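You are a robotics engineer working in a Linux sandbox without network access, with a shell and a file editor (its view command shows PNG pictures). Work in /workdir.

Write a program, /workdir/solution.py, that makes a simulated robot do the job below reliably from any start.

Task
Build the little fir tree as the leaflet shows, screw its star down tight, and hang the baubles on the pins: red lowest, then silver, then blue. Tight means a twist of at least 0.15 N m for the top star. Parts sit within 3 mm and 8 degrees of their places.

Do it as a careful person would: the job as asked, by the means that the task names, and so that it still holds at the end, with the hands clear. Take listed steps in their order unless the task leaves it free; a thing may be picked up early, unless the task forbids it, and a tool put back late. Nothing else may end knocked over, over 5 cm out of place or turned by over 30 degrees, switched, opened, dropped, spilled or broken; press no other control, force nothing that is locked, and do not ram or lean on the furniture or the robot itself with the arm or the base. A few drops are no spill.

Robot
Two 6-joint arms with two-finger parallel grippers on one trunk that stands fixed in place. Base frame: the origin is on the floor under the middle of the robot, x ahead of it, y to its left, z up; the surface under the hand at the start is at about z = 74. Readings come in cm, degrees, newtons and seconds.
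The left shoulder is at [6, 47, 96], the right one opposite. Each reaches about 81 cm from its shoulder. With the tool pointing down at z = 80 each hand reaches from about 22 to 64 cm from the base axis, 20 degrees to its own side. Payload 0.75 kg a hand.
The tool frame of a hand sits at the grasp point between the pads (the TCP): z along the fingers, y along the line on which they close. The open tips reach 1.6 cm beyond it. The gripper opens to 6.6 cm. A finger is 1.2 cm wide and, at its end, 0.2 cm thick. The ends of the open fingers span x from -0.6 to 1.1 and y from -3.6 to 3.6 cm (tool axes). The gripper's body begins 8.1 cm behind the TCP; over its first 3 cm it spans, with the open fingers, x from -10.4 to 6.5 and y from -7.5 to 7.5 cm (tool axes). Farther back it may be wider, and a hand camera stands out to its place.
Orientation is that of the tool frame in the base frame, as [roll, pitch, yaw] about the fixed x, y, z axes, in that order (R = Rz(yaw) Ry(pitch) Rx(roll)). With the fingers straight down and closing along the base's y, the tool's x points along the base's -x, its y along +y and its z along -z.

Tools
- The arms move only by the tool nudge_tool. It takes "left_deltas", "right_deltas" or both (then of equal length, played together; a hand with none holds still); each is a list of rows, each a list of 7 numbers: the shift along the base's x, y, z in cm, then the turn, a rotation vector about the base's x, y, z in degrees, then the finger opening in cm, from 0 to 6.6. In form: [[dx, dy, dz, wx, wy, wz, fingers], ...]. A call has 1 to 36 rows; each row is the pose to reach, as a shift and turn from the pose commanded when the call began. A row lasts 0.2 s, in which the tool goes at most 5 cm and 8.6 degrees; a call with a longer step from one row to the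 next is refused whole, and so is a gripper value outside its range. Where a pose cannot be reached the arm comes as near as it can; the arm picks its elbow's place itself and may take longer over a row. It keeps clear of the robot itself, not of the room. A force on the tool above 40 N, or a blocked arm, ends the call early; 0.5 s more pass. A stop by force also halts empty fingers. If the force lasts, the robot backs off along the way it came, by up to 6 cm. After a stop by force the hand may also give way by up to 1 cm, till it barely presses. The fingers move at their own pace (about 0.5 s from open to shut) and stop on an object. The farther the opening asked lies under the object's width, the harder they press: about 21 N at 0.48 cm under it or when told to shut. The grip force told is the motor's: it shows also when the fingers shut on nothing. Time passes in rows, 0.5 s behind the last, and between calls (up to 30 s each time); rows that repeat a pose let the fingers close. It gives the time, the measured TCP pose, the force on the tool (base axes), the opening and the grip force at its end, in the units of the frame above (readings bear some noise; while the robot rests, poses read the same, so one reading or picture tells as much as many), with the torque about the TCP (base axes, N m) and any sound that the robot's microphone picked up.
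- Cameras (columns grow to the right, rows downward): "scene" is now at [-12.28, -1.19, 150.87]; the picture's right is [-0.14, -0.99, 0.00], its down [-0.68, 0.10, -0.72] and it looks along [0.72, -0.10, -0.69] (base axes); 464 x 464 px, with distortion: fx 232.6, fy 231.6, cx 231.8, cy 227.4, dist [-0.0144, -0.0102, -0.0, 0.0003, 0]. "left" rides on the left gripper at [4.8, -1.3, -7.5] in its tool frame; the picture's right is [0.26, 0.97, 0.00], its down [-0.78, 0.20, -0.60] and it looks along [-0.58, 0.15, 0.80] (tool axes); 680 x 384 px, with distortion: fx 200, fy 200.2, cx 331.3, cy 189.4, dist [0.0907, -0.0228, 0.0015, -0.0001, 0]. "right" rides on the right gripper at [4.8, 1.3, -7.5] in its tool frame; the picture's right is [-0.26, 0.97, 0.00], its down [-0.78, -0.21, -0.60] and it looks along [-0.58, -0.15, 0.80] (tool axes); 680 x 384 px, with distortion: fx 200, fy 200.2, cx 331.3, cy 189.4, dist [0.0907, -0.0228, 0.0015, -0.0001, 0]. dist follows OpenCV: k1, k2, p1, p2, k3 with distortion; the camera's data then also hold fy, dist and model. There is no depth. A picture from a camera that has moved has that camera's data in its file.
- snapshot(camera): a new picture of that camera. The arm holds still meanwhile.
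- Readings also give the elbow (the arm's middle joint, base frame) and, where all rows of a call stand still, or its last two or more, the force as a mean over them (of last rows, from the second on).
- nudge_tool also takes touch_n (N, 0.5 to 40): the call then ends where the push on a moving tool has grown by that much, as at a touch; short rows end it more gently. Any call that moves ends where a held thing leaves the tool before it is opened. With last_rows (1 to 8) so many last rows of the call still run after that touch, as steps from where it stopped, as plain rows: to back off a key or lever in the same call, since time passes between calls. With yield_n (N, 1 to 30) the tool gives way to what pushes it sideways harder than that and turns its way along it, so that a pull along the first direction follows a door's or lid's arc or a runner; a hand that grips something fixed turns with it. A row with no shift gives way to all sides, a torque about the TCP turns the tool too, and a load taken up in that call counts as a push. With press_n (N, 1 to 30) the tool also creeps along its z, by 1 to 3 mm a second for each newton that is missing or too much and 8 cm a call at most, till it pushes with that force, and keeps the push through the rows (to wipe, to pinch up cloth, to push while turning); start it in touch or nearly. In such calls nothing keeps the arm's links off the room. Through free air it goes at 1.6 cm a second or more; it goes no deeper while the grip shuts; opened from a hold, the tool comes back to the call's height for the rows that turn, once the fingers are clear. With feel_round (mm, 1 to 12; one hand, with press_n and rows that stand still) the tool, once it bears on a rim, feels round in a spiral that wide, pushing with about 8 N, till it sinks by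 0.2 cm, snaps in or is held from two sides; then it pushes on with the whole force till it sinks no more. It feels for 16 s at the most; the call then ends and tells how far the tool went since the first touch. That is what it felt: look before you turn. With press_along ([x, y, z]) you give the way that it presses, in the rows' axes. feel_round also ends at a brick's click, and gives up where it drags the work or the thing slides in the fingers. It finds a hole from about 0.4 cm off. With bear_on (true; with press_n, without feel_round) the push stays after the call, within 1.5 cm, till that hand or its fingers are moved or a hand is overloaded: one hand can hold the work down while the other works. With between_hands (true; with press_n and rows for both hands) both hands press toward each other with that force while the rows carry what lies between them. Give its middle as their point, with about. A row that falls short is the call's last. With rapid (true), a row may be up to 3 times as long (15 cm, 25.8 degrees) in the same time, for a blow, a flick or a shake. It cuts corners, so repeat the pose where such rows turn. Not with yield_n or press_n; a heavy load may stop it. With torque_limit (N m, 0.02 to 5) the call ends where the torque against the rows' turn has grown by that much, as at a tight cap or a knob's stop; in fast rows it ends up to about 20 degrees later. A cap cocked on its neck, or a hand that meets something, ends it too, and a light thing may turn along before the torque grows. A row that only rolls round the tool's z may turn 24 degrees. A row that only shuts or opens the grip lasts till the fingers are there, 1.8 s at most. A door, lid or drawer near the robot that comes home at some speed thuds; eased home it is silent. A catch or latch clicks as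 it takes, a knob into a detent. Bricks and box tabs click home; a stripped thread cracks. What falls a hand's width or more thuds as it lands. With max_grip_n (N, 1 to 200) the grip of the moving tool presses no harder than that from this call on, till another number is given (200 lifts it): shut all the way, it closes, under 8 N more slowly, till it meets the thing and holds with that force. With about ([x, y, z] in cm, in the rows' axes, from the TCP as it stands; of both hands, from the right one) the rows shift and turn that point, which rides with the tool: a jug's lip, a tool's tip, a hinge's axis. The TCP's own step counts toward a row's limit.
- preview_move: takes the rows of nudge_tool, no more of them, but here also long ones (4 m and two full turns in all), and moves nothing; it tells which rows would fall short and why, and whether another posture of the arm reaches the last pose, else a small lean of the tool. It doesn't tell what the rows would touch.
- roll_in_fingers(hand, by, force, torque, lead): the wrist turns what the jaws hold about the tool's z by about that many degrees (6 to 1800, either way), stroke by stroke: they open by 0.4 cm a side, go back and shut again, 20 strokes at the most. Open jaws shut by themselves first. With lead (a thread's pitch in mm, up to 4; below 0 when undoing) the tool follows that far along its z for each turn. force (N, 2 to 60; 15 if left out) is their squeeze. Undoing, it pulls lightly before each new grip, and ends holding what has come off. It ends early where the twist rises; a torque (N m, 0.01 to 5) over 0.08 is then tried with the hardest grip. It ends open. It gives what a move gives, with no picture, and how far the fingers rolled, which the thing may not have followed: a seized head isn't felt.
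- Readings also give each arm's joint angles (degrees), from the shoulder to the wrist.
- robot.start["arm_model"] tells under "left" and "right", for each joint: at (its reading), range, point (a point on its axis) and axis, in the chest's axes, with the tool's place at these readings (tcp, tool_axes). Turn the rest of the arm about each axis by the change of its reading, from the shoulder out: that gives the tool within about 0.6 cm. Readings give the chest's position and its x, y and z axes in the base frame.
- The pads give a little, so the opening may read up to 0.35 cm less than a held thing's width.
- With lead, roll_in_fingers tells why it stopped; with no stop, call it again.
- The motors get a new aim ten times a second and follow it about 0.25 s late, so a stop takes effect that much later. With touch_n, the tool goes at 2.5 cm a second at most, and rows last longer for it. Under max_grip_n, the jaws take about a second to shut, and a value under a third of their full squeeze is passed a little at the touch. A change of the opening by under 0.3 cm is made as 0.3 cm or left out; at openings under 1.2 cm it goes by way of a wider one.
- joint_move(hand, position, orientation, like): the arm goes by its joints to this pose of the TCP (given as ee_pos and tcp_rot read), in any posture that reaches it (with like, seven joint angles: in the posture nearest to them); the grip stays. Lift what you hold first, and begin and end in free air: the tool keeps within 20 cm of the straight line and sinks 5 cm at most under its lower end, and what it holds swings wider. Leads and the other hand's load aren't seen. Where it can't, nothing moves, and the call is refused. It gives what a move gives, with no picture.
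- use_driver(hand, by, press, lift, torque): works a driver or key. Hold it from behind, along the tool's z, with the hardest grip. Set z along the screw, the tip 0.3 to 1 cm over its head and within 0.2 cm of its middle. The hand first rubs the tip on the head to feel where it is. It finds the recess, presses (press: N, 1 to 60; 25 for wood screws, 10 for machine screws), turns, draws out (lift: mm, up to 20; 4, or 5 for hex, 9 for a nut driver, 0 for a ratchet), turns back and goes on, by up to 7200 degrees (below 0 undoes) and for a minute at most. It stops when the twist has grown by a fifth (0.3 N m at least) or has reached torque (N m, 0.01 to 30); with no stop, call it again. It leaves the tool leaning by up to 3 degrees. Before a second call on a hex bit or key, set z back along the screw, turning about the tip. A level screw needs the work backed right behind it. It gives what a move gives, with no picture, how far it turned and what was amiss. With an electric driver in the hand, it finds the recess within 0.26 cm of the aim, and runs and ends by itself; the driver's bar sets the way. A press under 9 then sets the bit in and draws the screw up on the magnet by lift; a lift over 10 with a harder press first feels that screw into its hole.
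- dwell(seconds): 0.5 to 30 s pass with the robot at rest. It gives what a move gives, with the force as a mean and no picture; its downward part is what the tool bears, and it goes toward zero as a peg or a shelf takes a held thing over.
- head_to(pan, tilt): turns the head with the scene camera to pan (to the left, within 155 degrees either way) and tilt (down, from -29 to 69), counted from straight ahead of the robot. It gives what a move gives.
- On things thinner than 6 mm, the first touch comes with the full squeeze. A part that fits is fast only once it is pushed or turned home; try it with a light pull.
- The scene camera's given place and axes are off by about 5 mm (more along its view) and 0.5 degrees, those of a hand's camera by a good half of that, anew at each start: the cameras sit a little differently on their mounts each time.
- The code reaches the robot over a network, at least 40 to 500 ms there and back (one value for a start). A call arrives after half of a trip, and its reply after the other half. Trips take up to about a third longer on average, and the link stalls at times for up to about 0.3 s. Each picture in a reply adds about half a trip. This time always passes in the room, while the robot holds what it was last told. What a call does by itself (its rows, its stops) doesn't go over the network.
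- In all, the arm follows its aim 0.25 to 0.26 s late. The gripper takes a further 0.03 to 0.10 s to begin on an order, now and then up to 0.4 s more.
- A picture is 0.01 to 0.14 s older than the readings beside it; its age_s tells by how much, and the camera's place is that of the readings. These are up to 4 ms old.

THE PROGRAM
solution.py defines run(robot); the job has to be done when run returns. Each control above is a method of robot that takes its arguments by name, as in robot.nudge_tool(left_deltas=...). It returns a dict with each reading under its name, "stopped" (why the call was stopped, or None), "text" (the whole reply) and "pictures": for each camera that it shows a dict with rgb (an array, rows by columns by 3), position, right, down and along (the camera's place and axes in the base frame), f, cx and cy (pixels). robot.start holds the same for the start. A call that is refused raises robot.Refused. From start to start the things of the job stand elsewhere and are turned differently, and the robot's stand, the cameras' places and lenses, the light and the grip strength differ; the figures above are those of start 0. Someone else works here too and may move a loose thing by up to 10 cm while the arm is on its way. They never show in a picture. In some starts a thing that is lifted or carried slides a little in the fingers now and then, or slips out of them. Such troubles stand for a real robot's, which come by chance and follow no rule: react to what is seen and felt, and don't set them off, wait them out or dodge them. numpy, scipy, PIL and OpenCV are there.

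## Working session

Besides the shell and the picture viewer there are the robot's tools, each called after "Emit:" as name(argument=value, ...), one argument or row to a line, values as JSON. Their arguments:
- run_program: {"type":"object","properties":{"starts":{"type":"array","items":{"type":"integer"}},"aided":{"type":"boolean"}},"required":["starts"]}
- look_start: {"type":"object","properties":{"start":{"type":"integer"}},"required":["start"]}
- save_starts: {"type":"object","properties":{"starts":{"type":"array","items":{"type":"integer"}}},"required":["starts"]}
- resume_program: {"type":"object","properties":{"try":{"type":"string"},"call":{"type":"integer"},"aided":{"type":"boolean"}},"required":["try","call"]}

Start 0 reads:
time: 0.0
left_ee_pos: [28.11, 6.55, 106.18]
left_tcp_rot: [179.1, -0.5, 179.8]
left_force: [-0.1, 0.0, 0.2]
left_torque: [0.0, 0.02, -0.02]
left_grip_width: 6.6
left_grip_force: 0.0
left_joint angles: [61.4, 22.2, 0.0, 59.0, 0.0, 99.9, 61.1]
left_elbow: [14.1, 32.2, 121.5]
right_ee_pos: [34.81, -23.04, 107.62]
right_tcp_rot: [-179.5, -0.7, -179.8]
right_force: [0.0, 0.7, 0.2]
right_torque: [0.0, 0.0, 0.0]
right_grip_width: 6.6
right_grip_force: 0.0
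right_joint angles: [39.7, 3.6, 0.0, 82.5, 0.1, 94.7, 39.5]
right_elbow: [12.0, -42.0, 125.61]
chest position: [0.01, 0.01, 95.99]
chest axes: [[1.0, 0.0004, 0.0], [-0.0004, 1.0, 0.0], [0.0, 0.0, 1.0]]
head pan, tilt: [-8.0, 43.6]
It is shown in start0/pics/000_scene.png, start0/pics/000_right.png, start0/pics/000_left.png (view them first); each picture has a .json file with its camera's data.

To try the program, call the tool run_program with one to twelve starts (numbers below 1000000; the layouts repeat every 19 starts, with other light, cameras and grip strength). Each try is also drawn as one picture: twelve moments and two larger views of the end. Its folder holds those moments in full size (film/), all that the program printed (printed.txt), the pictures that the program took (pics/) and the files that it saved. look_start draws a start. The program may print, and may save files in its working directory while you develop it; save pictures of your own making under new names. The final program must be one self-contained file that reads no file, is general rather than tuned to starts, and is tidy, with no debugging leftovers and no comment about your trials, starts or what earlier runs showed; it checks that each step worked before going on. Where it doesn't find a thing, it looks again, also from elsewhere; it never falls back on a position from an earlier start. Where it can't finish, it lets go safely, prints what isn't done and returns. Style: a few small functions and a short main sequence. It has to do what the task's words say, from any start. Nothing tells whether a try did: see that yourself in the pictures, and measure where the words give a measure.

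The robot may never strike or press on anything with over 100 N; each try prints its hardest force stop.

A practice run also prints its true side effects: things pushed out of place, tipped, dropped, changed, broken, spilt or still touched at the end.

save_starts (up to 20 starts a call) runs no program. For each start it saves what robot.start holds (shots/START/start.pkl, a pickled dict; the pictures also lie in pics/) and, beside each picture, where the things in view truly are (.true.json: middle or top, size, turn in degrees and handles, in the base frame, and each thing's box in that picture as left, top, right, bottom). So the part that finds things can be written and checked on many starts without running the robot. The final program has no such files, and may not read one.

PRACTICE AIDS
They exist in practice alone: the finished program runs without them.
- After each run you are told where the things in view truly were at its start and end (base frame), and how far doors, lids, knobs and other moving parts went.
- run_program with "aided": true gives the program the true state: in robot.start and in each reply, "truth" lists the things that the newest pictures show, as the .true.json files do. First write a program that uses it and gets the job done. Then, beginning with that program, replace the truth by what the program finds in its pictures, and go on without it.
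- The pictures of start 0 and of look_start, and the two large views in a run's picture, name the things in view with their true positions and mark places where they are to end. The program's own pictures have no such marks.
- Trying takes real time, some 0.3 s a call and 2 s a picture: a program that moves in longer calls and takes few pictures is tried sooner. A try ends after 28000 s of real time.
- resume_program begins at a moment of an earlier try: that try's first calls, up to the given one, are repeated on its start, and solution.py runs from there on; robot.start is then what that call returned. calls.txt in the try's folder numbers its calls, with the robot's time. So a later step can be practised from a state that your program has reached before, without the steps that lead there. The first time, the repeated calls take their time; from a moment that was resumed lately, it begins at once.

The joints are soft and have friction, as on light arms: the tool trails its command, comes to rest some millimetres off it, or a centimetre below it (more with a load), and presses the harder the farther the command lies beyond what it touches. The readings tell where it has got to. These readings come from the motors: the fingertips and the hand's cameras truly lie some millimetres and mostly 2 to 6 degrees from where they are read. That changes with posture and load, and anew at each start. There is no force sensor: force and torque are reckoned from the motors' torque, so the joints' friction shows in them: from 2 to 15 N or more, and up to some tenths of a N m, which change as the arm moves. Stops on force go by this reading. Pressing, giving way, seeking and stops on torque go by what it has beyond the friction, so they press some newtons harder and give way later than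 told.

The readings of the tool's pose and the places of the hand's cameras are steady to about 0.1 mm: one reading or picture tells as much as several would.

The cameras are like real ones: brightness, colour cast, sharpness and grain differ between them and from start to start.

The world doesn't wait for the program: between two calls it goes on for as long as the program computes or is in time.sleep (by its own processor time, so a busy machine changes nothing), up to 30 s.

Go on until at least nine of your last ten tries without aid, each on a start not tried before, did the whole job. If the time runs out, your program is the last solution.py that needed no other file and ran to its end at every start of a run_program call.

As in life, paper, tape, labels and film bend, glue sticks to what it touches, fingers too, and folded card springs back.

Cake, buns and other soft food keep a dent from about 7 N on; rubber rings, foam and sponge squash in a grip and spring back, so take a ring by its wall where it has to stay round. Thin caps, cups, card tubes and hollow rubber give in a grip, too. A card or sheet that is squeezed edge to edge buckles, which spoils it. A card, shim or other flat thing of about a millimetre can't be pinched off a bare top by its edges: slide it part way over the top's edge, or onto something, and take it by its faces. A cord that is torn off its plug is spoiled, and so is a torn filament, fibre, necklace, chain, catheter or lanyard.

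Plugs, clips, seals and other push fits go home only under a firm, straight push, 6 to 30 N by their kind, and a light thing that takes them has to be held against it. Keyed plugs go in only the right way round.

```bash
cd /workdir; ls -laR . | head -50; cat start0/pics/*.json; nproc; free -g; python3 -c "import sys, cv2, scipy, numpy; print(sys.version, cv2.__version__, scipy.__version__, numpy.__version__)"
```

```text
.:
total 16
drwxr-xr-x  4 agent agent 4096 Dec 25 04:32 .
drwxr-xr-x 22 root  root  4096 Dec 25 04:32 ..
drwxr-xr-x  2 agent agent 4096 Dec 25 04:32 pics
drwxr-xr-x  3 agent agent 4096 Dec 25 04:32 start0

./pics:
total 8
drwxr-xr-x 2 agent agent 4096 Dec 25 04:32 .
drwxr-xr-x 4 agent agent 4096 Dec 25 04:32 ..

./start0:
total 12
drwxr-xr-x 3 agent agent 4096 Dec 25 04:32 .
drwxr-xr-x 4 agent agent 4096 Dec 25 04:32 ..
drwxr-xr-x 2 agent agent 4096 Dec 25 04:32 pics

./start0/pics:
total 1040
drwxr-xr-x 2 agent agent   4096 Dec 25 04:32 .
drwxr-xr-x 3 agent agent   4096 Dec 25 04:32 ..
-rw-r--r-- 1 agent agent    272 Jan  1  1970 000_left.json
-rw-r--r-- 1 agent agent 345389 Jan  1  1970 000_left.png
-rw-r--r-- 1 agent agent    276 Jan  1  1970 000_right.json
-rw-r--r-- 1 agent agent 403601 Jan  1  1970 000_right.png
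-rw-r--r-- 1 agent agent    275 Jan  1  1970 000_scene.json
-rw-r--r-- 1 agent agent 286826 Jan  1  1970 000_scene.png
{"position": [23.36, 5.14, 113.66], "right": [-0.2532, 0.9673, 0.0194], "down": [0.7816, 0.1927, 0.5932], "along": [0.57, 0.1654, -0.8048], "f": 200.0, "cx": 331.3, "cy": 189.4, "fy": 200.2, "dist": [0.0907, -0.0228, 0.0015, -0.0001, 0], "model": "radial", "age_s": 0.082}{"position": [29.98, -21.63, 115.11], "right": [0.252, 0.9677, -0.0107], "down": [0.784, -0.1977, 0.5884], "along": [0.5673, -0.1568, -0.8084], "f": 200.0, "cx": 331.3, "cy": 189.4, "fy": 200.2, "dist": [0.0907, -0.0228, 0.0015, -0.0001, 0], "model": "radial", "age_s": 0.095}{"position": [-12.28, -1.19, 150.87], "right": [-0.1389, -0.9903, 0.0], "down": [-0.6825, 0.0957, -0.7246], "along": [0.7176, -0.1007, -0.6892], "f": 232.6, "cx": 231.8, "cy": 227.4, "fy": 231.6, "dist": [-0.0144, -0.0102, -0.0, 0.0003, 0], "model": "radial", "age_s": 0.086}2
               total        used        free      shared  buff/cache   available
Mem:               3           0           3           0           0           3
Swap:              0           0           0
3.13.15 (main, Aug  5 2026, 12:25:43) [GCC 15.3.0] 4.12.0 1.16.1 2.3.5
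```

View /workdir/start0/pics/000_scene.png

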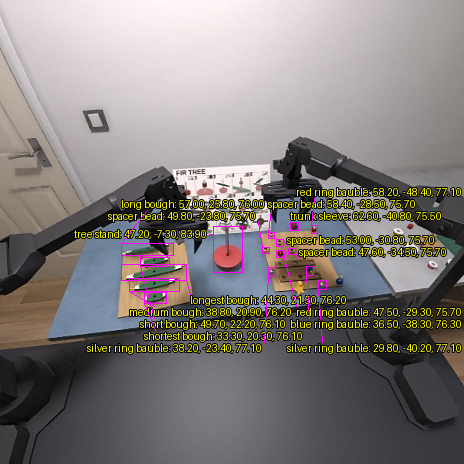

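View /workdir/start0/pics/000_left.png

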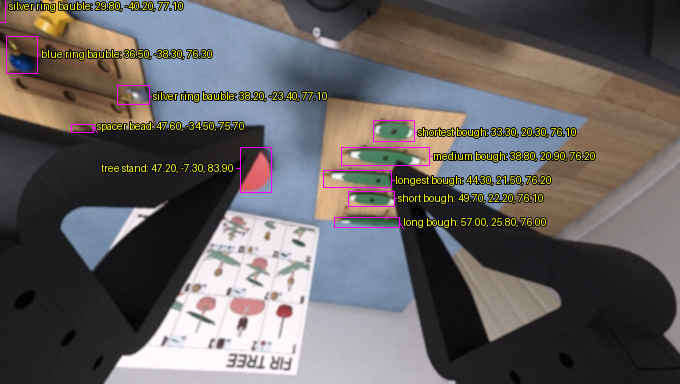

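View /workdir/start0/pics/000_right.png

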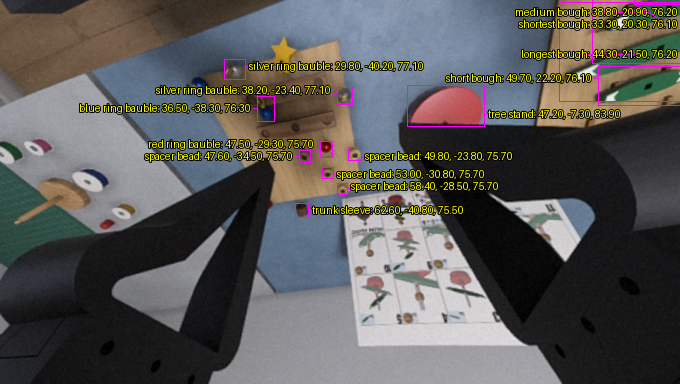

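Emit:
save_starts(
  starts=[0,1,2,3,4,5,6,7,8,9,10,11,12,13,14,15,16,17,18],
)

```text
shots/0: start.pkl, pics/000_scene.true.json, pics/000_right.true.json, pics/000_left.true.json
shots/1: start.pkl, pics/000_scene.true.json, pics/000_right.true.json, pics/000_left.true.json
shots/2: start.pkl, pics/000_scene.true.json, pics/000_right.true.json, pics/000_left.true.json
shots/3: start.pkl, pics/000_scene.true.json, pics/000_right.true.json, pics/000_left.true.json
shots/4: start.pkl, pics/000_scene.true.json, pics/000_right.true.json, pics/000_left.true.json
shots/5: start.pkl, pics/000_scene.true.json, pics/000_right.true.json, pics/000_left.true.json
shots/6: start.pkl, pics/000_scene.true.json, pics/000_right.true.json, pics/000_left.true.json
shots/7: start.pkl, pics/000_scene.true.json, pics/000_right.true.json, pics/000_left.true.json
shots/8: start.pkl, pics/000_scene.true.json, pics/000_right.true.json, pics/000_left.true.json
shots/9: start.pkl, pics/000_scene.true.json, pics/000_right.true.json, pics/000_left.true.json
shots/10: start.pkl, pics/000_scene.true.json, pics/000_right.true.json, pics/000_left.true.json
shots/11: start.pkl, pics/000_scene.true.json, pics/000_right.true.json, pics/000_left.true.json
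shots/12: start.pkl, pics/000_scene.true.json, pics/000_right.true.json, pics/000_left.true.json
shots/13: start.pkl, pics/000_scene.true.json, pics/000_right.true.json, pics/000_left.true.json
shots/14: start.pkl, pics/000_scene.true.json, pics/000_right.true.json, pics/000_left.true.json
shots/15: start.pkl, pics/000_scene.true.json, pics/000_right.true.json, pics/000_left.true.json
shots/16: start.pkl, pics/000_scene.true.json, pics/000_right.true.json, pics/000_left.true.json
shots/17: start.pkl, pics/000_scene.true.json, pics/000_right.true.json, pics/000_left.true.json
shots/18: start.pkl, pics/000_scene.true.json, pics/000_right.true.json, pics/000_left.true.json
```

Emit:
look_start(
  start=1,
)

```text
time: 0.0
left_ee_pos: [38.88, 15.01, 96.93]
left_tcp_rot: [179.4, -0.6, 179.8]
left_force: [-0.6, -1.2, 0.0]
left_torque: [-0.01, -0.02, 0.0]
left_grip_width: 6.59
left_grip_force: 0.1
left_joint angles: [44.2, 21.6, 0.0, 77.6, 0.0, 81.7, 44.0]
left_elbow: [17.91, 35.39, 121.69]
right_ee_pos: [27.49, -8.53, 108.25]
right_tcp_rot: [-179.3, -0.6, -179.6]
right_force: [-0.3, 0.1, -0.3]
right_torque: [-0.03, 0.0, 0.0]
right_grip_width: 6.59
right_grip_force: 0.1
right_joint angles: [60.7, 17.9, 0.0, 61.6, 0.2, 101.4, 60.4]
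right_elbow: [13.3, -33.98, 122.7]
chest position: [-0.0, -0.02, 96.0]
chest axes: [[1.0, 0.0004, 0.0], [-0.0004, 1.0, 0.0], [0.0, 0.0, 1.0]]
head pan, tilt: [-1.1, 42.7]
pictures: runs/002_start1/pics/000_scene.png, runs/002_start1/pics/000_right.png, runs/002_start1/pics/000_left.png
```

```bash
cd /workdir; ls -R shots/0 runs; cat shots/0/pics/000_scene.true.json | python3 -m json.tool | tr -d ' \n' | sed 's/{"name/\n{"name/g'; echo; python3 -c "
import pickle
d=pickle.load(open('shots/0/start.pkl','rb'))
for k,v in d.items():
    if k=='pictures':
        for c,p in v.items(): print(c,{a:(b.shape if a=='rgb' else b) for a,b in p.items()})
    else: print(k,repr(v))
"
```

```text
runs:
002_start1

runs/002_start1:
pics

runs/002_start1/pics:
000_left.json
000_left.png
000_right.json
000_right.png
000_scene.json
000_scene.png

shots/0:
pics
start.pkl

shots/0/pics:
000_left.json
000_left.png
000_left.true.json
000_right.json
000_right.png
000_right.true.json
000_scene.json
000_scene.png
000_scene.true.json
{"time_s":0.0,"things":[
{"name":"treestand","centre":[47.2,-7.3,83.9],"size":[11.8,11.8,19.8],"yaw":31.0,"tilt":0,"foot_top_z":[74.0,93.8],"box":[213,226,242,272]},
{"name":"trunksleeve","centre":[62.6,-40.8,75.5],"size":[3.0,3.0,2.6],"yaw":83.0,"tilt":90,"foot_top_z":[73.7,77.2],"box":[290,222,298,230]},
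{"name":"longestbough","centre":[44.3,21.5,76.2],"size":[24.5,3.0,1.2],"yaw":-83.0,"tilt":0,"foot_top_z":[75.6,76.8],"box":[121,264,186,280]},
{"name":"spacerbead","centre":[49.8,-23.8,75.7],"size":[2.5,2.5,1.8],"yaw":79.0,"tilt":0,"foot_top_z":[74.8,76.6],"box":[262,247,269,253]},
{"name":"longbough","centre":[57.0,25.8,76.0],"size":[21.3,3.0,1.2],"yaw":99.0,"tilt":26,"foot_top_z":[74.6,77.5],"box":[121,243,173,255]},
{"name":"spacerbead","centre":[58.4,-28.5,75.7],"size":[2.5,2.5,1.8],"yaw":58.0,"tilt":0,"foot_top_z":[74.8,76.6],"box":[268,232,274,238]},
{"name":"mediumbough","centre":[38.8,20.9,76.2],"size":[18.1,3.0,1.2],"yaw":-83.0,"tilt":0,"foot_top_z":[75.6,76.8],"box":[129,278,179,291]},
{"name":"spacerbead","centre":[47.6,-34.5,75.7],"size":[2.5,2.5,1.8],"yaw":-121.0,"tilt":0,"foot_top_z":[74.8,76.6],"box":[288,248,295,254]},
{"name":"shortbough","centre":[49.7,22.2,76.1],"size":[11.0,3.0,1.0],"yaw":-83.0,"tilt":0,"foot_top_z":[75.6,76.6],"box":[140,257,169,266]},
{"name":"spacerbead","centre":[53.0,-30.8,75.7],"size":[2.5,2.5,1.8],"yaw":-49.0,"tilt":0,"foot_top_z":[74.8,76.6],"box":[276,239,283,246]},
{"name":"shortestbough","centre":[33.3,20.3,76.1],"size":[7.4,3.0,1.0],"yaw":-83.0,"tilt":0,"foot_top_z":[75.6,76.6],"box":[144,292,166,303]},
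{"name":"redringbauble","centre":[58.2,-48.4,77.1],"size":[2.6,2.6,4.6],"yaw":153.0,"tilt":0,"foot_top_z":[74.8,79.4],"box":[311,225,317,233]},
{"name":"redringbauble","centre":[47.5,-29.3,75.7],"size":[2.6,2.6,4.6],"yaw":-11.0,"tilt":112,"foot_top_z":[73.6,77.9],"box":[276,250,284,257]},
{"name":"silverringbauble","centre":[29.8,-40.2,77.1],"size":[2.6,2.6,4.6],"yaw":-146.0,"tilt":0,"foot_top_z":[74.8,79.4],"box":[318,280,326,289]},
{"name":"silverringbauble","centre":[38.2,-23.4,77.1],"size":[2.6,2.6,4.6],"yaw":7.0,"tilt":0,"foot_top_z":[74.8,79.4],"box":[268,267,275,275]},
{"name":"blueringbauble","centre":[36.5,-38.3,76.3],"size":[2.6,2.6,4.6],"yaw":104.0,"tilt":79,"foot_top_z":[74.1,78.5],"box":[306,266,313,275]}]}
stopped None
text 'time: 0.0\nleft_ee_pos: [28.11, 6.55, 106.18]\nleft_tcp_rot: [179.1, -0.5, 179.8]\nleft_force: [-0.1, 0.0, 0.2]\nleft_torque: [0.0, 0.02, -0.02]\nleft_grip_width: 6.6\nleft_grip_force: 0.0\nleft_joint angles: [61.4, 22.2, 0.0, 59.0, 0.0, 99.9, 61.1]\nleft_elbow: [14.1, 32.2, 121.5]\nright_ee_pos: [34.81, -23.04, 107.62]\nright_tcp_rot: [-179.5, -0.7, -179.8]\nright_force: [0.0, 0.7, 0.2]\nright_torque: [0.0, 0.0, 0.0]\nright_grip_width: 6.6\nright_grip_force: 0.0\nright_joint angles: [39.7, 3.6, 0.0, 82.5, 0.1, 94.7, 39.5]\nright_elbow: [12.0, -42.0, 125.61]\nchest position: [0.01, 0.01, 95.99]\nchest axes: [[1.0, 0.0004, 0.0], [-0.0004, 1.0, 0.0], [0.0, 0.0, 1.0]]\nhead pan, tilt: [-8.0, 43.6]'
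time 0.0
left_ee_pos [28.11, 6.55, 106.18]
left_tcp_rot [179.1, -0.5, 179.8]
left_force [-0.1, 0.0, 0.2]
left_torque [0.0, 0.02, -0.02]
left_grip_width 6.6
left_grip_force 0.0
left_joint angles [61.4, 22.2, 0.0, 59.0, 0.0, 99.9, 61.1]
left_elbow [14.1, 32.2, 121.5]
right_ee_pos [34.81, -23.04, 107.62]
right_tcp_rot [-179.5, -0.7, -179.8]
right_force [0.0, 0.7, 0.2]
right_torque [0.0, 0.0, 0.0]
right_grip_width 6.6
right_grip_force 0.0
right_joint angles [39.7, 3.6, 0.0, 82.5, 0.1, 94.7, 39.5]
right_elbow [12.0, -42.0, 125.61]
chest position [0.01, 0.01, 95.99]
chest axes [[1.0, 0.0004, 0.0], [-0.0004, 1.0, 0.0], [0.0, 0.0, 1.0]]
head pan, tilt [-8.0, 43.6]
scene {'position': array([-12.28,  -1.19, 150.87]), 'right': array([-0.1389, -0.9903,  0.    ]), 'down': array([-0.6825,  0.0957, -0.7246]), 'along': array([ 0.7176, -0.1007, -0.6892]), 'f': 232.6, 'cx': 231.8, 'cy': 227.4, 'fy': 231.6, 'dist': array([-0.0144, -0.0102, -0.    ,  0.0003,  0.    ]), 'model': 'radial', 'age_s': 0.086, 'rgb': (464, 464, 3)}
right {'position': array([ 29.98, -21.63, 115.11]), 'right': array([ 0.252 ,  0.9677, -0.0107]), 'down': array([ 0.784 , -0.1977,  0.5884]), 'along': array([ 0.5673, -0.1568, -0.8084]), 'f': 200.0, 'cx': 331.3, 'cy': 189.4, 'fy': 200.2, 'dist': array([ 0.0907, -0.0228,  0.0015, -0.0001,  0.    ]), 'model': 'radial', 'age_s': 0.095, 'rgb': (384, 680, 3)}
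left {'position': array([ 23.36,   5.14, 113.66]), 'right': array([-0.2532,  0.9673,  0.0194]), 'down': array([0.7816, 0.1927, 0.5932]), 'along': array([ 0.57  ,  0.1654, -0.8048]), 'f': 200.0, 'cx': 331.3, 'cy': 189.4, 'fy': 200.2, 'dist': array([ 0.0907, -0.0228,  0.0015, -0.0001,  0.    ]), 'model': 'radial', 'age_s': 0.082, 'rgb': (384, 680, 3)}
arm_model {'left': {'at': [61.36, 22.15, 0.0, 59.02, -0.02, 99.89, 61.08], 'range': [[-175.0, 175.0], [-104.0, 70.0], [0.0, 0.0], [2.0, 178.0], [-175.0, 175.0], [-105.0, 126.0], [-175.0, 175.0]], 'point': [[6.0, 47.0, -4.8], [6.0, 47.0, 0.0], [6.0, 47.0, 0.0], [14.07, 32.23, 25.54], [23.54, 14.89, 28.61], [28.28, 6.21, 30.14], [28.19, 6.39, 19.67]], 'axis': [[0.0, 0.0, -1.0], [0.8776, 0.4793, 0.0], [0.0, 0.0, 0.0], [0.8776, 0.4793, 0.0], [-0.4737, 0.8672, -0.1534], [0.8776, 0.4794, 0.0004], [0.0086, -0.0166, 0.9998]], 'slides': [False, False, False, False, False, False, False], 'tcp': [28.11, 6.55, 10.17], 'tool_axes': [[-1.0, 0.004, 0.0079], [0.0041, 0.9999, 0.0166], [-0.0078, 0.0166, -0.9998]]}, 'right': {'at': [39.72, 3.61, 0.0, 82.53, 0.06, 94.74, 39.51], 'range': [[-175.0, 175.0], [-104.0, 70.0], [0.0, 0.0], [2.0, 178.0], [-175.0, 175.0], [-105.0, 126.0], [-175.0, 175.0]], 'point': [[6.0, -47.0, -4.81], [6.0, -47.0, 0.0], [6.0, -47.0, 0.0], [12.03, -41.99, 29.57], [27.37, -29.24, 30.91], [35.05, -22.87, 31.58], [34.92, -22.96, 21.11]], 'axis': [[0.0, 0.0, 1.0], [-0.639, 0.7692, 0.0], [0.0, 0.0, 0.0], [-0.639, 0.7692, 0.0], [0.7674, 0.6376, 0.0673], [-0.6391, 0.7691, 0.001], [-0.0124, -0.009, -0.9999]], 'slides': [False, False, False, False, False, False, False], 'tcp': [34.81, -23.05, 11.61], 'tool_axes': [[-0.9999, -0.003, 0.0116], [-0.0031, 1.0, -0.009], [-0.0116, -0.009, -0.9999]]}}
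```

View /workdir/runs/002_start1/pics/000_scene.png

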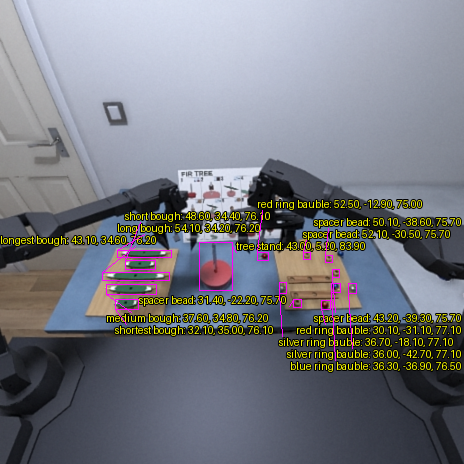

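```bash
cd /workdir; mkdir -p w; cat > w/truth.py <<'E'
import json,glob,sys
for s in range(19):
    seen={}
    for c in ['scene','left','right']:
        d=json.load(open(f'shots/{s}/pics/000_{c}.true.json'))
        for t in d['things']:
            seen[(t['name'],tuple(t['centre']))]=t
    print('== start',s)
    for k in sorted(seen):
        t=seen[k]
        print('  ',t['name'],t['centre'],t['size'],'yaw',t['yaw'],'tilt',t['tilt'],t['foot_top_z'],{a:b for a,b in t.items() if a not in('name','centre','size','yaw','tilt','foot_top_z','box')} or '')
E
python3 w/truth.py | head -150
```

```text
== start 0
   blue ring bauble [36.5, -38.3, 76.3] [2.6, 2.6, 4.6] yaw 104.0 tilt 79 [74.1, 78.5] 
   long bough [57.0, 25.8, 76.0] [21.3, 3.0, 1.2] yaw 99.0 tilt 26 [74.6, 77.5] 
   longest bough [44.3, 21.5, 76.2] [24.5, 3.0, 1.2] yaw -83.0 tilt 0 [75.6, 76.8] 
   medium bough [38.8, 20.9, 76.2] [18.1, 3.0, 1.2] yaw -83.0 tilt 0 [75.6, 76.8] 
   red ring bauble [47.5, -29.3, 75.7] [2.6, 2.6, 4.6] yaw -11.0 tilt 112 [73.6, 77.9] 
   red ring bauble [58.2, -48.4, 77.1] [2.6, 2.6, 4.6] yaw 153.0 tilt 0 [74.8, 79.4] 
   short bough [49.7, 22.2, 76.1] [11.0, 3.0, 1.0] yaw -83.0 tilt 0 [75.6, 76.6] 
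   shortest bough [33.3, 20.3, 76.1] [7.4, 3.0, 1.0] yaw -83.0 tilt 0 [75.6, 76.6] 
   silver ring bauble [29.8, -40.2, 77.1] [2.6, 2.6, 4.6] yaw -146.0 tilt 0 [74.8, 79.4] 
   silver ring bauble [38.2, -23.4, 77.1] [2.6, 2.6, 4.6] yaw 7.0 tilt 0 [74.8, 79.4] 
   spacer bead [47.6, -34.5, 75.7] [2.5, 2.5, 1.8] yaw -121.0 tilt 0 [74.8, 76.6] 
   spacer bead [49.8, -23.8, 75.7] [2.5, 2.5, 1.8] yaw 79.0 tilt 0 [74.8, 76.6] 
   spacer bead [53.0, -30.8, 75.7] [2.5, 2.5, 1.8] yaw -49.0 tilt 0 [74.8, 76.6] 
   spacer bead [58.4, -28.5, 75.7] [2.5, 2.5, 1.8] yaw 58.0 tilt 0 [74.8, 76.6] 
   tree stand [47.2, -7.3, 83.9] [11.8, 11.8, 19.8] yaw 31.0 tilt 0 [74.0, 93.8] 
   trunk sleeve [62.6, -40.8, 75.5] [3.0, 3.0, 2.6] yaw 83.0 tilt 90 [73.7, 77.2] 
== start 1
   blue ring bauble [36.3, -36.9, 76.5] [2.6, 2.6, 4.6] yaw 152.0 tilt 64 [74.1, 78.9] 
   long bough [54.1, 34.2, 76.2] [21.3, 3.0, 1.2] yaw -92.0 tilt 0 [75.6, 76.8] 
   longest bough [43.1, 34.6, 76.2] [24.5, 3.0, 1.2] yaw -92.0 tilt 0 [75.6, 76.8] 
   medium bough [37.6, 34.8, 76.2] [18.1, 3.0, 1.2] yaw -92.0 tilt 0 [75.6, 76.8] 
   red ring bauble [30.1, -31.1, 77.1] [2.6, 2.6, 4.6] yaw -16.0 tilt 0 [74.8, 79.4] 
   red ring bauble [52.5, -12.9, 75.0] [2.6, 2.6, 4.6] yaw 136.0 tilt 109 [72.6, 77.4] 
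   short bough [48.6, 34.4, 76.1] [11.0, 3.0, 1.0] yaw -92.0 tilt 0 [75.6, 76.6] 
   shortest bough [32.1, 35.0, 76.1] [7.4, 3.0, 1.0] yaw -92.0 tilt 0 [75.6, 76.6] 
   silver ring bauble [36.0, -42.7, 77.1] [2.6, 2.6, 4.6] yaw 73.0 tilt 0 [74.8, 79.4] 
   silver ring bauble [36.7, -18.1, 77.1] [2.6, 2.6, 4.6] yaw 93.0 tilt 0 [74.8, 79.4] 
   spacer bead [31.4, -22.2, 75.7] [2.5, 2.5, 1.8] yaw -89.0 tilt 0 [74.8, 76.6] 
   spacer bead [43.2, -39.3, 75.7] [2.5, 2.5, 1.8] yaw 41.0 tilt 0 [74.8, 76.6] 
   spacer bead [50.1, -38.6, 75.7] [2.5, 2.5, 1.8] yaw -147.0 tilt 0 [74.8, 76.6] 
   spacer bead [52.1, -30.5, 75.7] [2.5, 2.5, 1.8] yaw -116.0 tilt 0 [74.8, 76.6] 
   tree stand [43.0, 5.2, 83.9] [11.8, 11.8, 19.8] yaw -147.0 tilt 0 [74.0, 93.8] 
   trunk sleeve [60.7, -26.6, 75.7] [3.0, 3.0, 2.6] yaw -78.0 tilt 21 [73.9, 77.6] 
== start 2
   blue ring bauble [30.1, -31.6, 77.1] [2.6, 2.6, 4.6] yaw -150.0 tilt 0 [74.8, 79.4] 
   long bough [54.4, 32.0, 76.2] [21.3, 3.0, 1.2] yaw -84.0 tilt 0 [75.6, 76.8] 
   longest bough [43.5, 30.8, 76.2] [24.5, 3.0, 1.2] yaw -84.0 tilt 0 [75.6, 76.8] 
   medium bough [38.0, 30.2, 76.2] [18.1, 3.0, 1.2] yaw -84.0 tilt 0 [75.6, 76.8] 
   red ring bauble [31.8, -26.7, 77.1] [2.6, 2.6, 4.6] yaw 38.0 tilt 0 [74.8, 79.4] 
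   red ring bauble [49.2, -13.9, 75.0] [2.6, 2.6, 4.6] yaw -133.0 tilt 108 [72.6, 77.4] 
   short bough [48.9, 31.4, 76.1] [11.0, 3.0, 1.0] yaw -84.0 tilt 0 [75.6, 76.6] 
   shortest bough [32.5, 29.6, 76.1] [7.4, 3.0, 1.0] yaw -84.0 tilt 0 [75.6, 76.6] 
   silver ring bauble [41.9, -18.8, 77.1] [2.6, 2.6, 4.6] yaw 23.0 tilt 0 [74.8, 79.4] 
   silver ring bauble [64.1, -37.6, 74.9] [2.6, 2.6, 4.6] yaw -177.0 tilt 112 [72.6, 77.2] 
   spacer bead [38.4, -25.4, 75.7] [2.5, 2.5, 1.8] yaw 132.0 tilt 0 [74.8, 76.6] 
   spacer bead [44.8, -43.0, 75.7] [2.5, 2.5, 1.8] yaw 101.0 tilt 0 [74.8, 76.6] 
   spacer bead [45.3, -26.8, 75.7] [2.5, 2.5, 1.8] yaw -159.0 tilt 0 [74.8, 76.6] 
   spacer bead [60.5, -44.4, 75.3] [2.5, 2.5, 1.8] yaw -90.0 tilt 90 [73.6, 76.9] 
   tree stand [36.2, 5.9, 83.9] [11.8, 11.8, 19.8] yaw 58.0 tilt 0 [74.0, 93.8] 
   trunk sleeve [57.8, -18.1, 75.8] [3.0, 3.0, 2.6] yaw 85.0 tilt 22 [74.0, 77.6] 
== start 3
   blue ring bauble [59.5, -21.2, 77.1] [2.6, 2.6, 4.6] yaw -180.0 tilt 0 [74.8, 79.4] 
   long bough [53.5, 33.4, 76.2] [21.3, 3.0, 1.2] yaw -99.0 tilt 0 [75.6, 76.8] 
   longest bough [42.7, 35.2, 76.2] [24.5, 3.0, 1.2] yaw -99.0 tilt 0 [75.6, 76.8] 
   medium bough [38.8, 43.2, 76.0] [18.1, 3.0, 1.2] yaw 86.0 tilt 6 [74.5, 77.5] 
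   red ring bauble [29.8, -18.4, 77.1] [2.6, 2.6, 4.6] yaw 149.0 tilt 0 [74.8, 79.4] 
   red ring bauble [51.6, -33.8, 77.1] [2.6, 2.6, 4.6] yaw 177.0 tilt 0 [74.8, 79.4] 
   short bough [48.1, 34.3, 76.1] [11.0, 3.0, 1.0] yaw -99.0 tilt 0 [75.6, 76.6] 
   shortest bough [31.8, 36.9, 76.1] [7.4, 3.0, 1.0] yaw -99.0 tilt 0 [75.6, 76.6] 
   silver ring bauble [37.9, -34.0, 77.1] [2.6, 2.6, 4.6] yaw -49.0 tilt 0 [74.8, 79.4] 
   silver ring bauble [46.3, -33.1, 77.1] [2.6, 2.6, 4.6] yaw -8.0 tilt 0 [74.8, 79.4] 
   spacer bead [29.8, -27.3, 75.7] [2.5, 2.5, 1.8] yaw 150.0 tilt 0 [74.8, 76.6] 
   spacer bead [31.6, -34.9, 75.3] [2.5, 2.5, 1.8] yaw 7.0 tilt 34 [73.7, 76.8] 
   spacer bead [44.9, -13.6, 75.7] [2.5, 2.5, 1.8] yaw 85.0 tilt 0 [74.8, 76.6] 
   spacer bead [47.4, -28.6, 75.7] [2.5, 2.5, 1.8] yaw -70.0 tilt 0 [74.8, 76.6] 
   tree stand [43.0, 9.9, 83.9] [11.8, 11.8, 19.8] yaw 0.0 tilt 0 [74.0, 93.8] 
   trunk sleeve [40.1, -5.1, 75.5] [3.0, 3.0, 2.6] yaw -5.0 tilt 90 [73.7, 77.2] 
== start 4
   blue ring bauble [39.8, -36.2, 77.1] [2.6, 2.6, 4.6] yaw 19.0 tilt 0 [74.8, 79.4] 
   blue ring bauble [45.0, -33.3, 77.1] [2.6, 2.6, 4.6] yaw -105.0 tilt 2 [74.7, 79.5] 
   long bough [60.9, 31.3, 75.4] [21.3, 3.0, 1.2] yaw -92.0 tilt 0 [74.8, 76.0] 
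   longest bough [46.4, 33.6, 76.2] [24.5, 3.0, 1.2] yaw -93.0 tilt 0 [75.6, 76.8] 
   medium bough [41.0, 41.1, 76.0] [18.1, 3.0, 1.2] yaw 85.0 tilt 6 [74.5, 77.5] 
   red ring bauble [29.6, -35.8, 74.9] [2.6, 2.6, 4.6] yaw 82.0 tilt 113 [72.4, 77.4] 
   red ring bauble [52.3, -20.3, 75.7] [2.6, 2.6, 4.6] yaw 175.0 tilt 112 [73.4, 78.0] 
   short bough [51.9, 33.4, 76.1] [11.0, 3.0, 1.0] yaw -93.0 tilt 0 [75.6, 76.6] 
   shortest bough [35.4, 34.2, 76.1] [7.4, 3.0, 1.0] yaw -93.0 tilt 0 [75.6, 76.6] 
   silver ring bauble [39.5, -24.5, 77.5] [2.6, 2.6, 4.6] yaw -76.0 tilt 27 [74.7, 80.3] 
   spacer bead [43.6, -11.5, 75.3] [2.5, 2.5, 1.8] yaw 118.0 tilt 54 [73.4, 77.2] 
   spacer bead [57.6, -30.7, 75.7] [2.5, 2.5, 1.8] yaw 48.0 tilt 0 [74.8, 76.6] 
   spacer bead [59.3, -38.3, 75.7] [2.5, 2.5, 1.8] yaw -88.0 tilt 0 [74.8, 76.6] 
   top star [62.5, -22.1, 75.7] [4.4, 2.4, 5.0] yaw -93.0 tilt 102 [73.7, 77.7] 
   tree stand [44.6, 9.4, 83.9] [11.8, 11.8, 19.8] yaw 158.0 tilt 0 [74.0, 93.8] 
   trunk sleeve [55.6, -16.8, 76.1] [3.0, 3.0, 2.6] yaw -11.0 tilt 0 [74.8, 77.4] 
== start 5
   blue ring bauble [39.5, -25.8, 76.1] [2.6, 2.6, 4.6] yaw 88.0 tilt 92 [74.2, 78.0] 
   long bough [58.8, 36.9, 75.3] [21.3, 3.0, 1.2] yaw 69.0 tilt 11 [73.7, 76.9] 
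   longest bough [43.2, 33.0, 76.2] [24.5, 3.0, 1.2] yaw -90.0 tilt 0 [75.6, 76.8] 
   medium bough [37.7, 33.0, 76.2] [18.1, 3.0, 1.2] yaw -90.0 tilt 0 [75.6, 76.8] 
   red ring bauble [45.6, -37.3, 77.1] [2.6, 2.6, 4.6] yaw 31.0 tilt 0 [74.8, 79.4] 
   red ring bauble [65.0, -34.3, 74.9] [2.6, 2.6, 4.6] yaw -8.0 tilt 111 [72.6, 77.2] 
   short bough [48.7, 33.0, 76.1] [11.0, 3.0, 1.0] yaw -90.0 tilt 0 [75.6, 76.6] 
   shortest bough [32.2, 33.0, 76.1] [7.4, 3.0, 1.0] yaw -90.0 tilt 0 [75.6, 76.6] 
   silver ring bauble [54.2, -24.7, 77.1] [2.6, 2.6, 4.6] yaw 13.0 tilt 0 [74.8, 79.4] 
   silver ring bauble [64.7, -26.4, 75.1] [2.6, 2.6, 4.6] yaw 93.0 tilt 100 [73.2, 77.0] 
   spacer bead [45.7, -44.7, 75.7] [2.5, 2.5, 1.8] yaw -60.0 tilt 0 [74.8, 76.6] 
   spacer bead [51.9, -37.5, 75.7] [2.5, 2.5, 1.8] yaw -98.0 tilt 0 [74.8, 76.6] 
   spacer bead [53.2, -31.0, 75.7] [2.5, 2.5, 1.8] yaw -14.0 tilt 0 [74.8, 76.6] 
   spacer bead [57.9, -44.7, 75.7] [2.5, 2.5, 1.8] yaw -53.0 tilt 0 [74.8, 76.6] 
   tree stand [44.6, 3.1, 83.9] [11.8, 11.8, 19.8] yaw 85.0 tilt 0 [74.0, 93.8] 
   trunk sleeve [31.3, -33.3, 76.1] [3.0, 3.0, 2.6] yaw -1.0 tilt 0 [74.8, 77.4] 
== start 6
   blue ring bauble [30.4, -30.6, 77.1] [2.6, 2.6, 4.6] yaw -135.0 tilt 0 [74.8, 79.4] 
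   long bough [59.8, 39.7, 75.1] [21.3, 3.0, 1.2] yaw -88.0 tilt 21 [73.9, 76.4] 
   longest bough [44.0, 34.3, 76.2] [24.5, 3.0, 1.2] yaw -89.0 tilt 0 [75.6, 76.8] 
   medium bough [38.5, 34.2, 76.2] [18.1, 3.0, 1.2] yaw -89.0 tilt 0 [75.6, 76.8] 
   red ring bauble [36.2, -30.2, 76.1] [2.6, 2.6, 4.6] yaw -95.0 tilt 88 [74.2, 78.0] 
   red ring bauble [44.2, -29.5, 77.1] [2.6, 2.6, 4.6] yaw -90.0 tilt 0 [74.8, 79.4] 
   short bough [49.5, 34.3, 76.1] [11.0, 3.0, 1.0] yaw -89.0 tilt 0 [75.6, 76.6] 
   shortest bough [33.0, 34.1, 76.1] [7.4, 3.0, 1.0] yaw -89.0 tilt 0 [75.6, 76.6] 
   silver ring bauble [26.3, -23.6, 74.9] [2.6, 2.6, 4.6] yaw 6.0 tilt 112 [72.8, 77.0] 
   silver ring bauble [48.9, -35.6, 77.1] [2.6, 2.6, 4.6] yaw -47.0 tilt 0 [74.8, 79.4] 
   spacer bead [27.5, -15.3, 74.9] [2.5, 2.5, 1.8] yaw -130.0 tilt 180 [74.0, 75.8] 
   spacer bead [37.1, -19.1, 75.7] [2.5, 2.5, 1.8] yaw -26.0 tilt 0 [74.8, 76.6] 
   spacer bead [39.6, -48.2, 74.9] [2.5, 2.5, 1.8] yaw 121.0 tilt 180 [74.0, 75.8] 
   spacer bead [58.7, -24.9, 75.7] [2.5, 2.5, 1.8] yaw 162.0 tilt 0 [74.8, 76.6] 
   tree stand [49.3, 3.6, 83.9] [11.8, 11.8, 19.8] yaw 36.0 tilt 0 [74.0, 93.8] 
   trunk sleeve [48.5, -42.4, 76.1] [3.0, 3.0, 2.6] yaw -132.0 tilt 0 [74.8, 77.4] 
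== start 7
   blue ring bauble [37.2, -27.9, 76.4] [2.6, 2.6, 4.6] yaw -91.0 tilt 74 [74.3, 78.4] 
   long bough [58.1, 41.6, 75.4] [21.3, 3.0, 1.2] yaw 91.0 tilt 0 [74.8, 76.0] 
   longest bough [43.4, 33.9, 76.2] [24.5, 3.0, 1.2] yaw -92.0 tilt 0 [75.6, 76.8] 
   medium bough [37.9, 34.1, 76.2] [18.1, 3.0, 1.2] yaw -92.0 tilt 0 [75.6, 76.8] 
   red ring bauble [37.1, -23.0, 76.2] [2.6, 2.6, 4.6] yaw -87.0 tilt 84 [74.2, 78.2] 
   red ring bauble [48.4, -43.5, 77.1] [2.6, 2.6, 4.6] yaw -47.0 tilt 0 [74.8, 79.4] 
   short bough [48.9, 33.8, 76.1] [11.0, 3.0, 1.0] yaw -92.0 tilt 0 [75.6, 76.6] 
   shortest bough [32.4, 34.3, 76.1] [7.4, 3.0, 1.0] yaw -92.0 tilt 0 [75.6, 76.6] 
   silver ring bauble [31.3, -41.9, 77.1] [2.6, 2.6, 4.6] yaw -11.0 tilt 0 [74.8, 79.4] 
   silver ring bauble [62.8, -34.4, 74.9] [2.6, 2.6, 4.6] yaw -12.0 tilt 112 [72.7, 77.1] 
   spacer bead [28.5, -21.8, 75.7] [2.5, 2.5, 1.8] yaw 136.0 tilt 0 [74.8, 76.6] 
   spacer bead [40.4, -21.1, 75.7] [2.5, 2.5, 1.8] yaw -56.0 tilt 0 [74.8, 76.6] 
   spacer bead [53.2, -17.0, 75.3] [2.5, 2.5, 1.8] yaw -2.0 tilt 90 [73.6, 76.9] 
   spacer bead [61.7, -28.4, 74.9] [2.5, 2.5, 1.8] yaw -145.0 tilt 180 [74.0, 75.8] 
   tree stand [50.0, -1.7, 83.9] [11.8, 11.8, 19.8] yaw -129.0 tilt 0 [74.0, 93.8] 
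   trunk sleeve [47.0, -18.0, 75.7] [3.0, 3.0, 2.6] yaw -107.0 tilt 20 [73.9, 77.6] 
== start 8
   blue ring bauble [32.5, -44.2, 77.1] [2.6, 2.6, 4.6] yaw -15.0 tilt 0 [74.8, 79.4] 
   long bough [58.4, 38.5, 75.4] [21.3, 3.0, 1.2] yaw 113.0 tilt 0 [74.8, 76.0] 
   longest bough [44.4, 31.9, 76.2] [24.5, 3.0, 1.2] yaw -84.0 tilt 0 [75.6, 76.8] 
   medium bough [38.9, 31.3, 76.2] [18.1, 3.0, 1.2] yaw -84.0 tilt 0 [75.6, 76.8] 
   red ring bauble [35.0, -13.7, 75.1] [2.6, 2.6, 4.6] yaw 0.0 tilt 100 [73.3, 76.9] 
   red ring bauble [47.8, -28.0, 75.7] [2.6, 2.6, 4.6] yaw -153.0 tilt 111 [73.4, 78.1] 
   short bough [49.9, 32.4, 76.1] [11.0, 3.0, 1.0] yaw -84.0 tilt 0 [75.6, 76.6] 
   shortest bough [33.5, 30.7, 76.1] [7.4, 3.0, 1.0] yaw -84.0 tilt 0 [75.6, 76.6] 
   silver ring bauble [44.3, -14.8, 75.0] [2.6, 2.6, 4.6] yaw -125.0 tilt 108 [72.6, 77.4] 
   silver ring bauble [55.4, -40.5, 77.1] [2.6, 2.6, 4.6] yaw 147.0 tilt 0 [74.8, 79.4] 
   spacer bead [52.9, -30.2, 75.7] [2.5, 2.5, 1.8] yaw 35.0 tilt 0 [74.8, 76.6] 
   spacer bead [54.7, -15.4, 74.9] [2.5, 2.5, 1.8] yaw -79.0 tilt 180 [74.0, 75.8] 
   spacer bead [57.3, -30.8, 75.7] [2.5, 2.5, 1.8] yaw -2.0 tilt 0 [74.8, 76.6] Traceback (most recent call last):
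  File "/workdir/w/truth.py", line 11, in <module>
    print('  ',t['name'],t['centre'],t['size'],'yaw',t['yaw'],'tilt',t['tilt'],t['foot_top_z'],{a:b for a,b in t.items() if a not in('name','centre','size','yaw','tilt','foot_top_z','box')} or '')
    ~~~~~^^^^^^^^^^^^^^^^^^^^^^^^^^^^^^^^^^^^^^^^^^^^^^^^^^^^^^^^^^^^^^^^^^^^^^^^^^^^^^^^^^^^^^^^^^^^^^^^^^^^^^^^^^^^^^^^^^^^^^^^^^^^^^^^^^^^^^^^^^^^^^^^^^^^^^^^^^^^^^^^^^^^^^^^^^^^^^^^^^^^^^^^^^^
BrokenPipeError: [Errno 32] Broken pipe
```

```bash
cd /workdir; python3 -c "
from PIL import Image
ims=[Image.open(f'shots/{s}/pics/000_scene.png').crop((70,150,400,340)).resize((660,380),Image.LANCZOS) for s in range(12)]
W=Image.new('RGB',(660*3,380*4))
for i,m in enumerate(ims): W.paste(m,(660*(i%3),380*(i//3)))
W.save('w/a.png')
"
```

```text
(no output)
```

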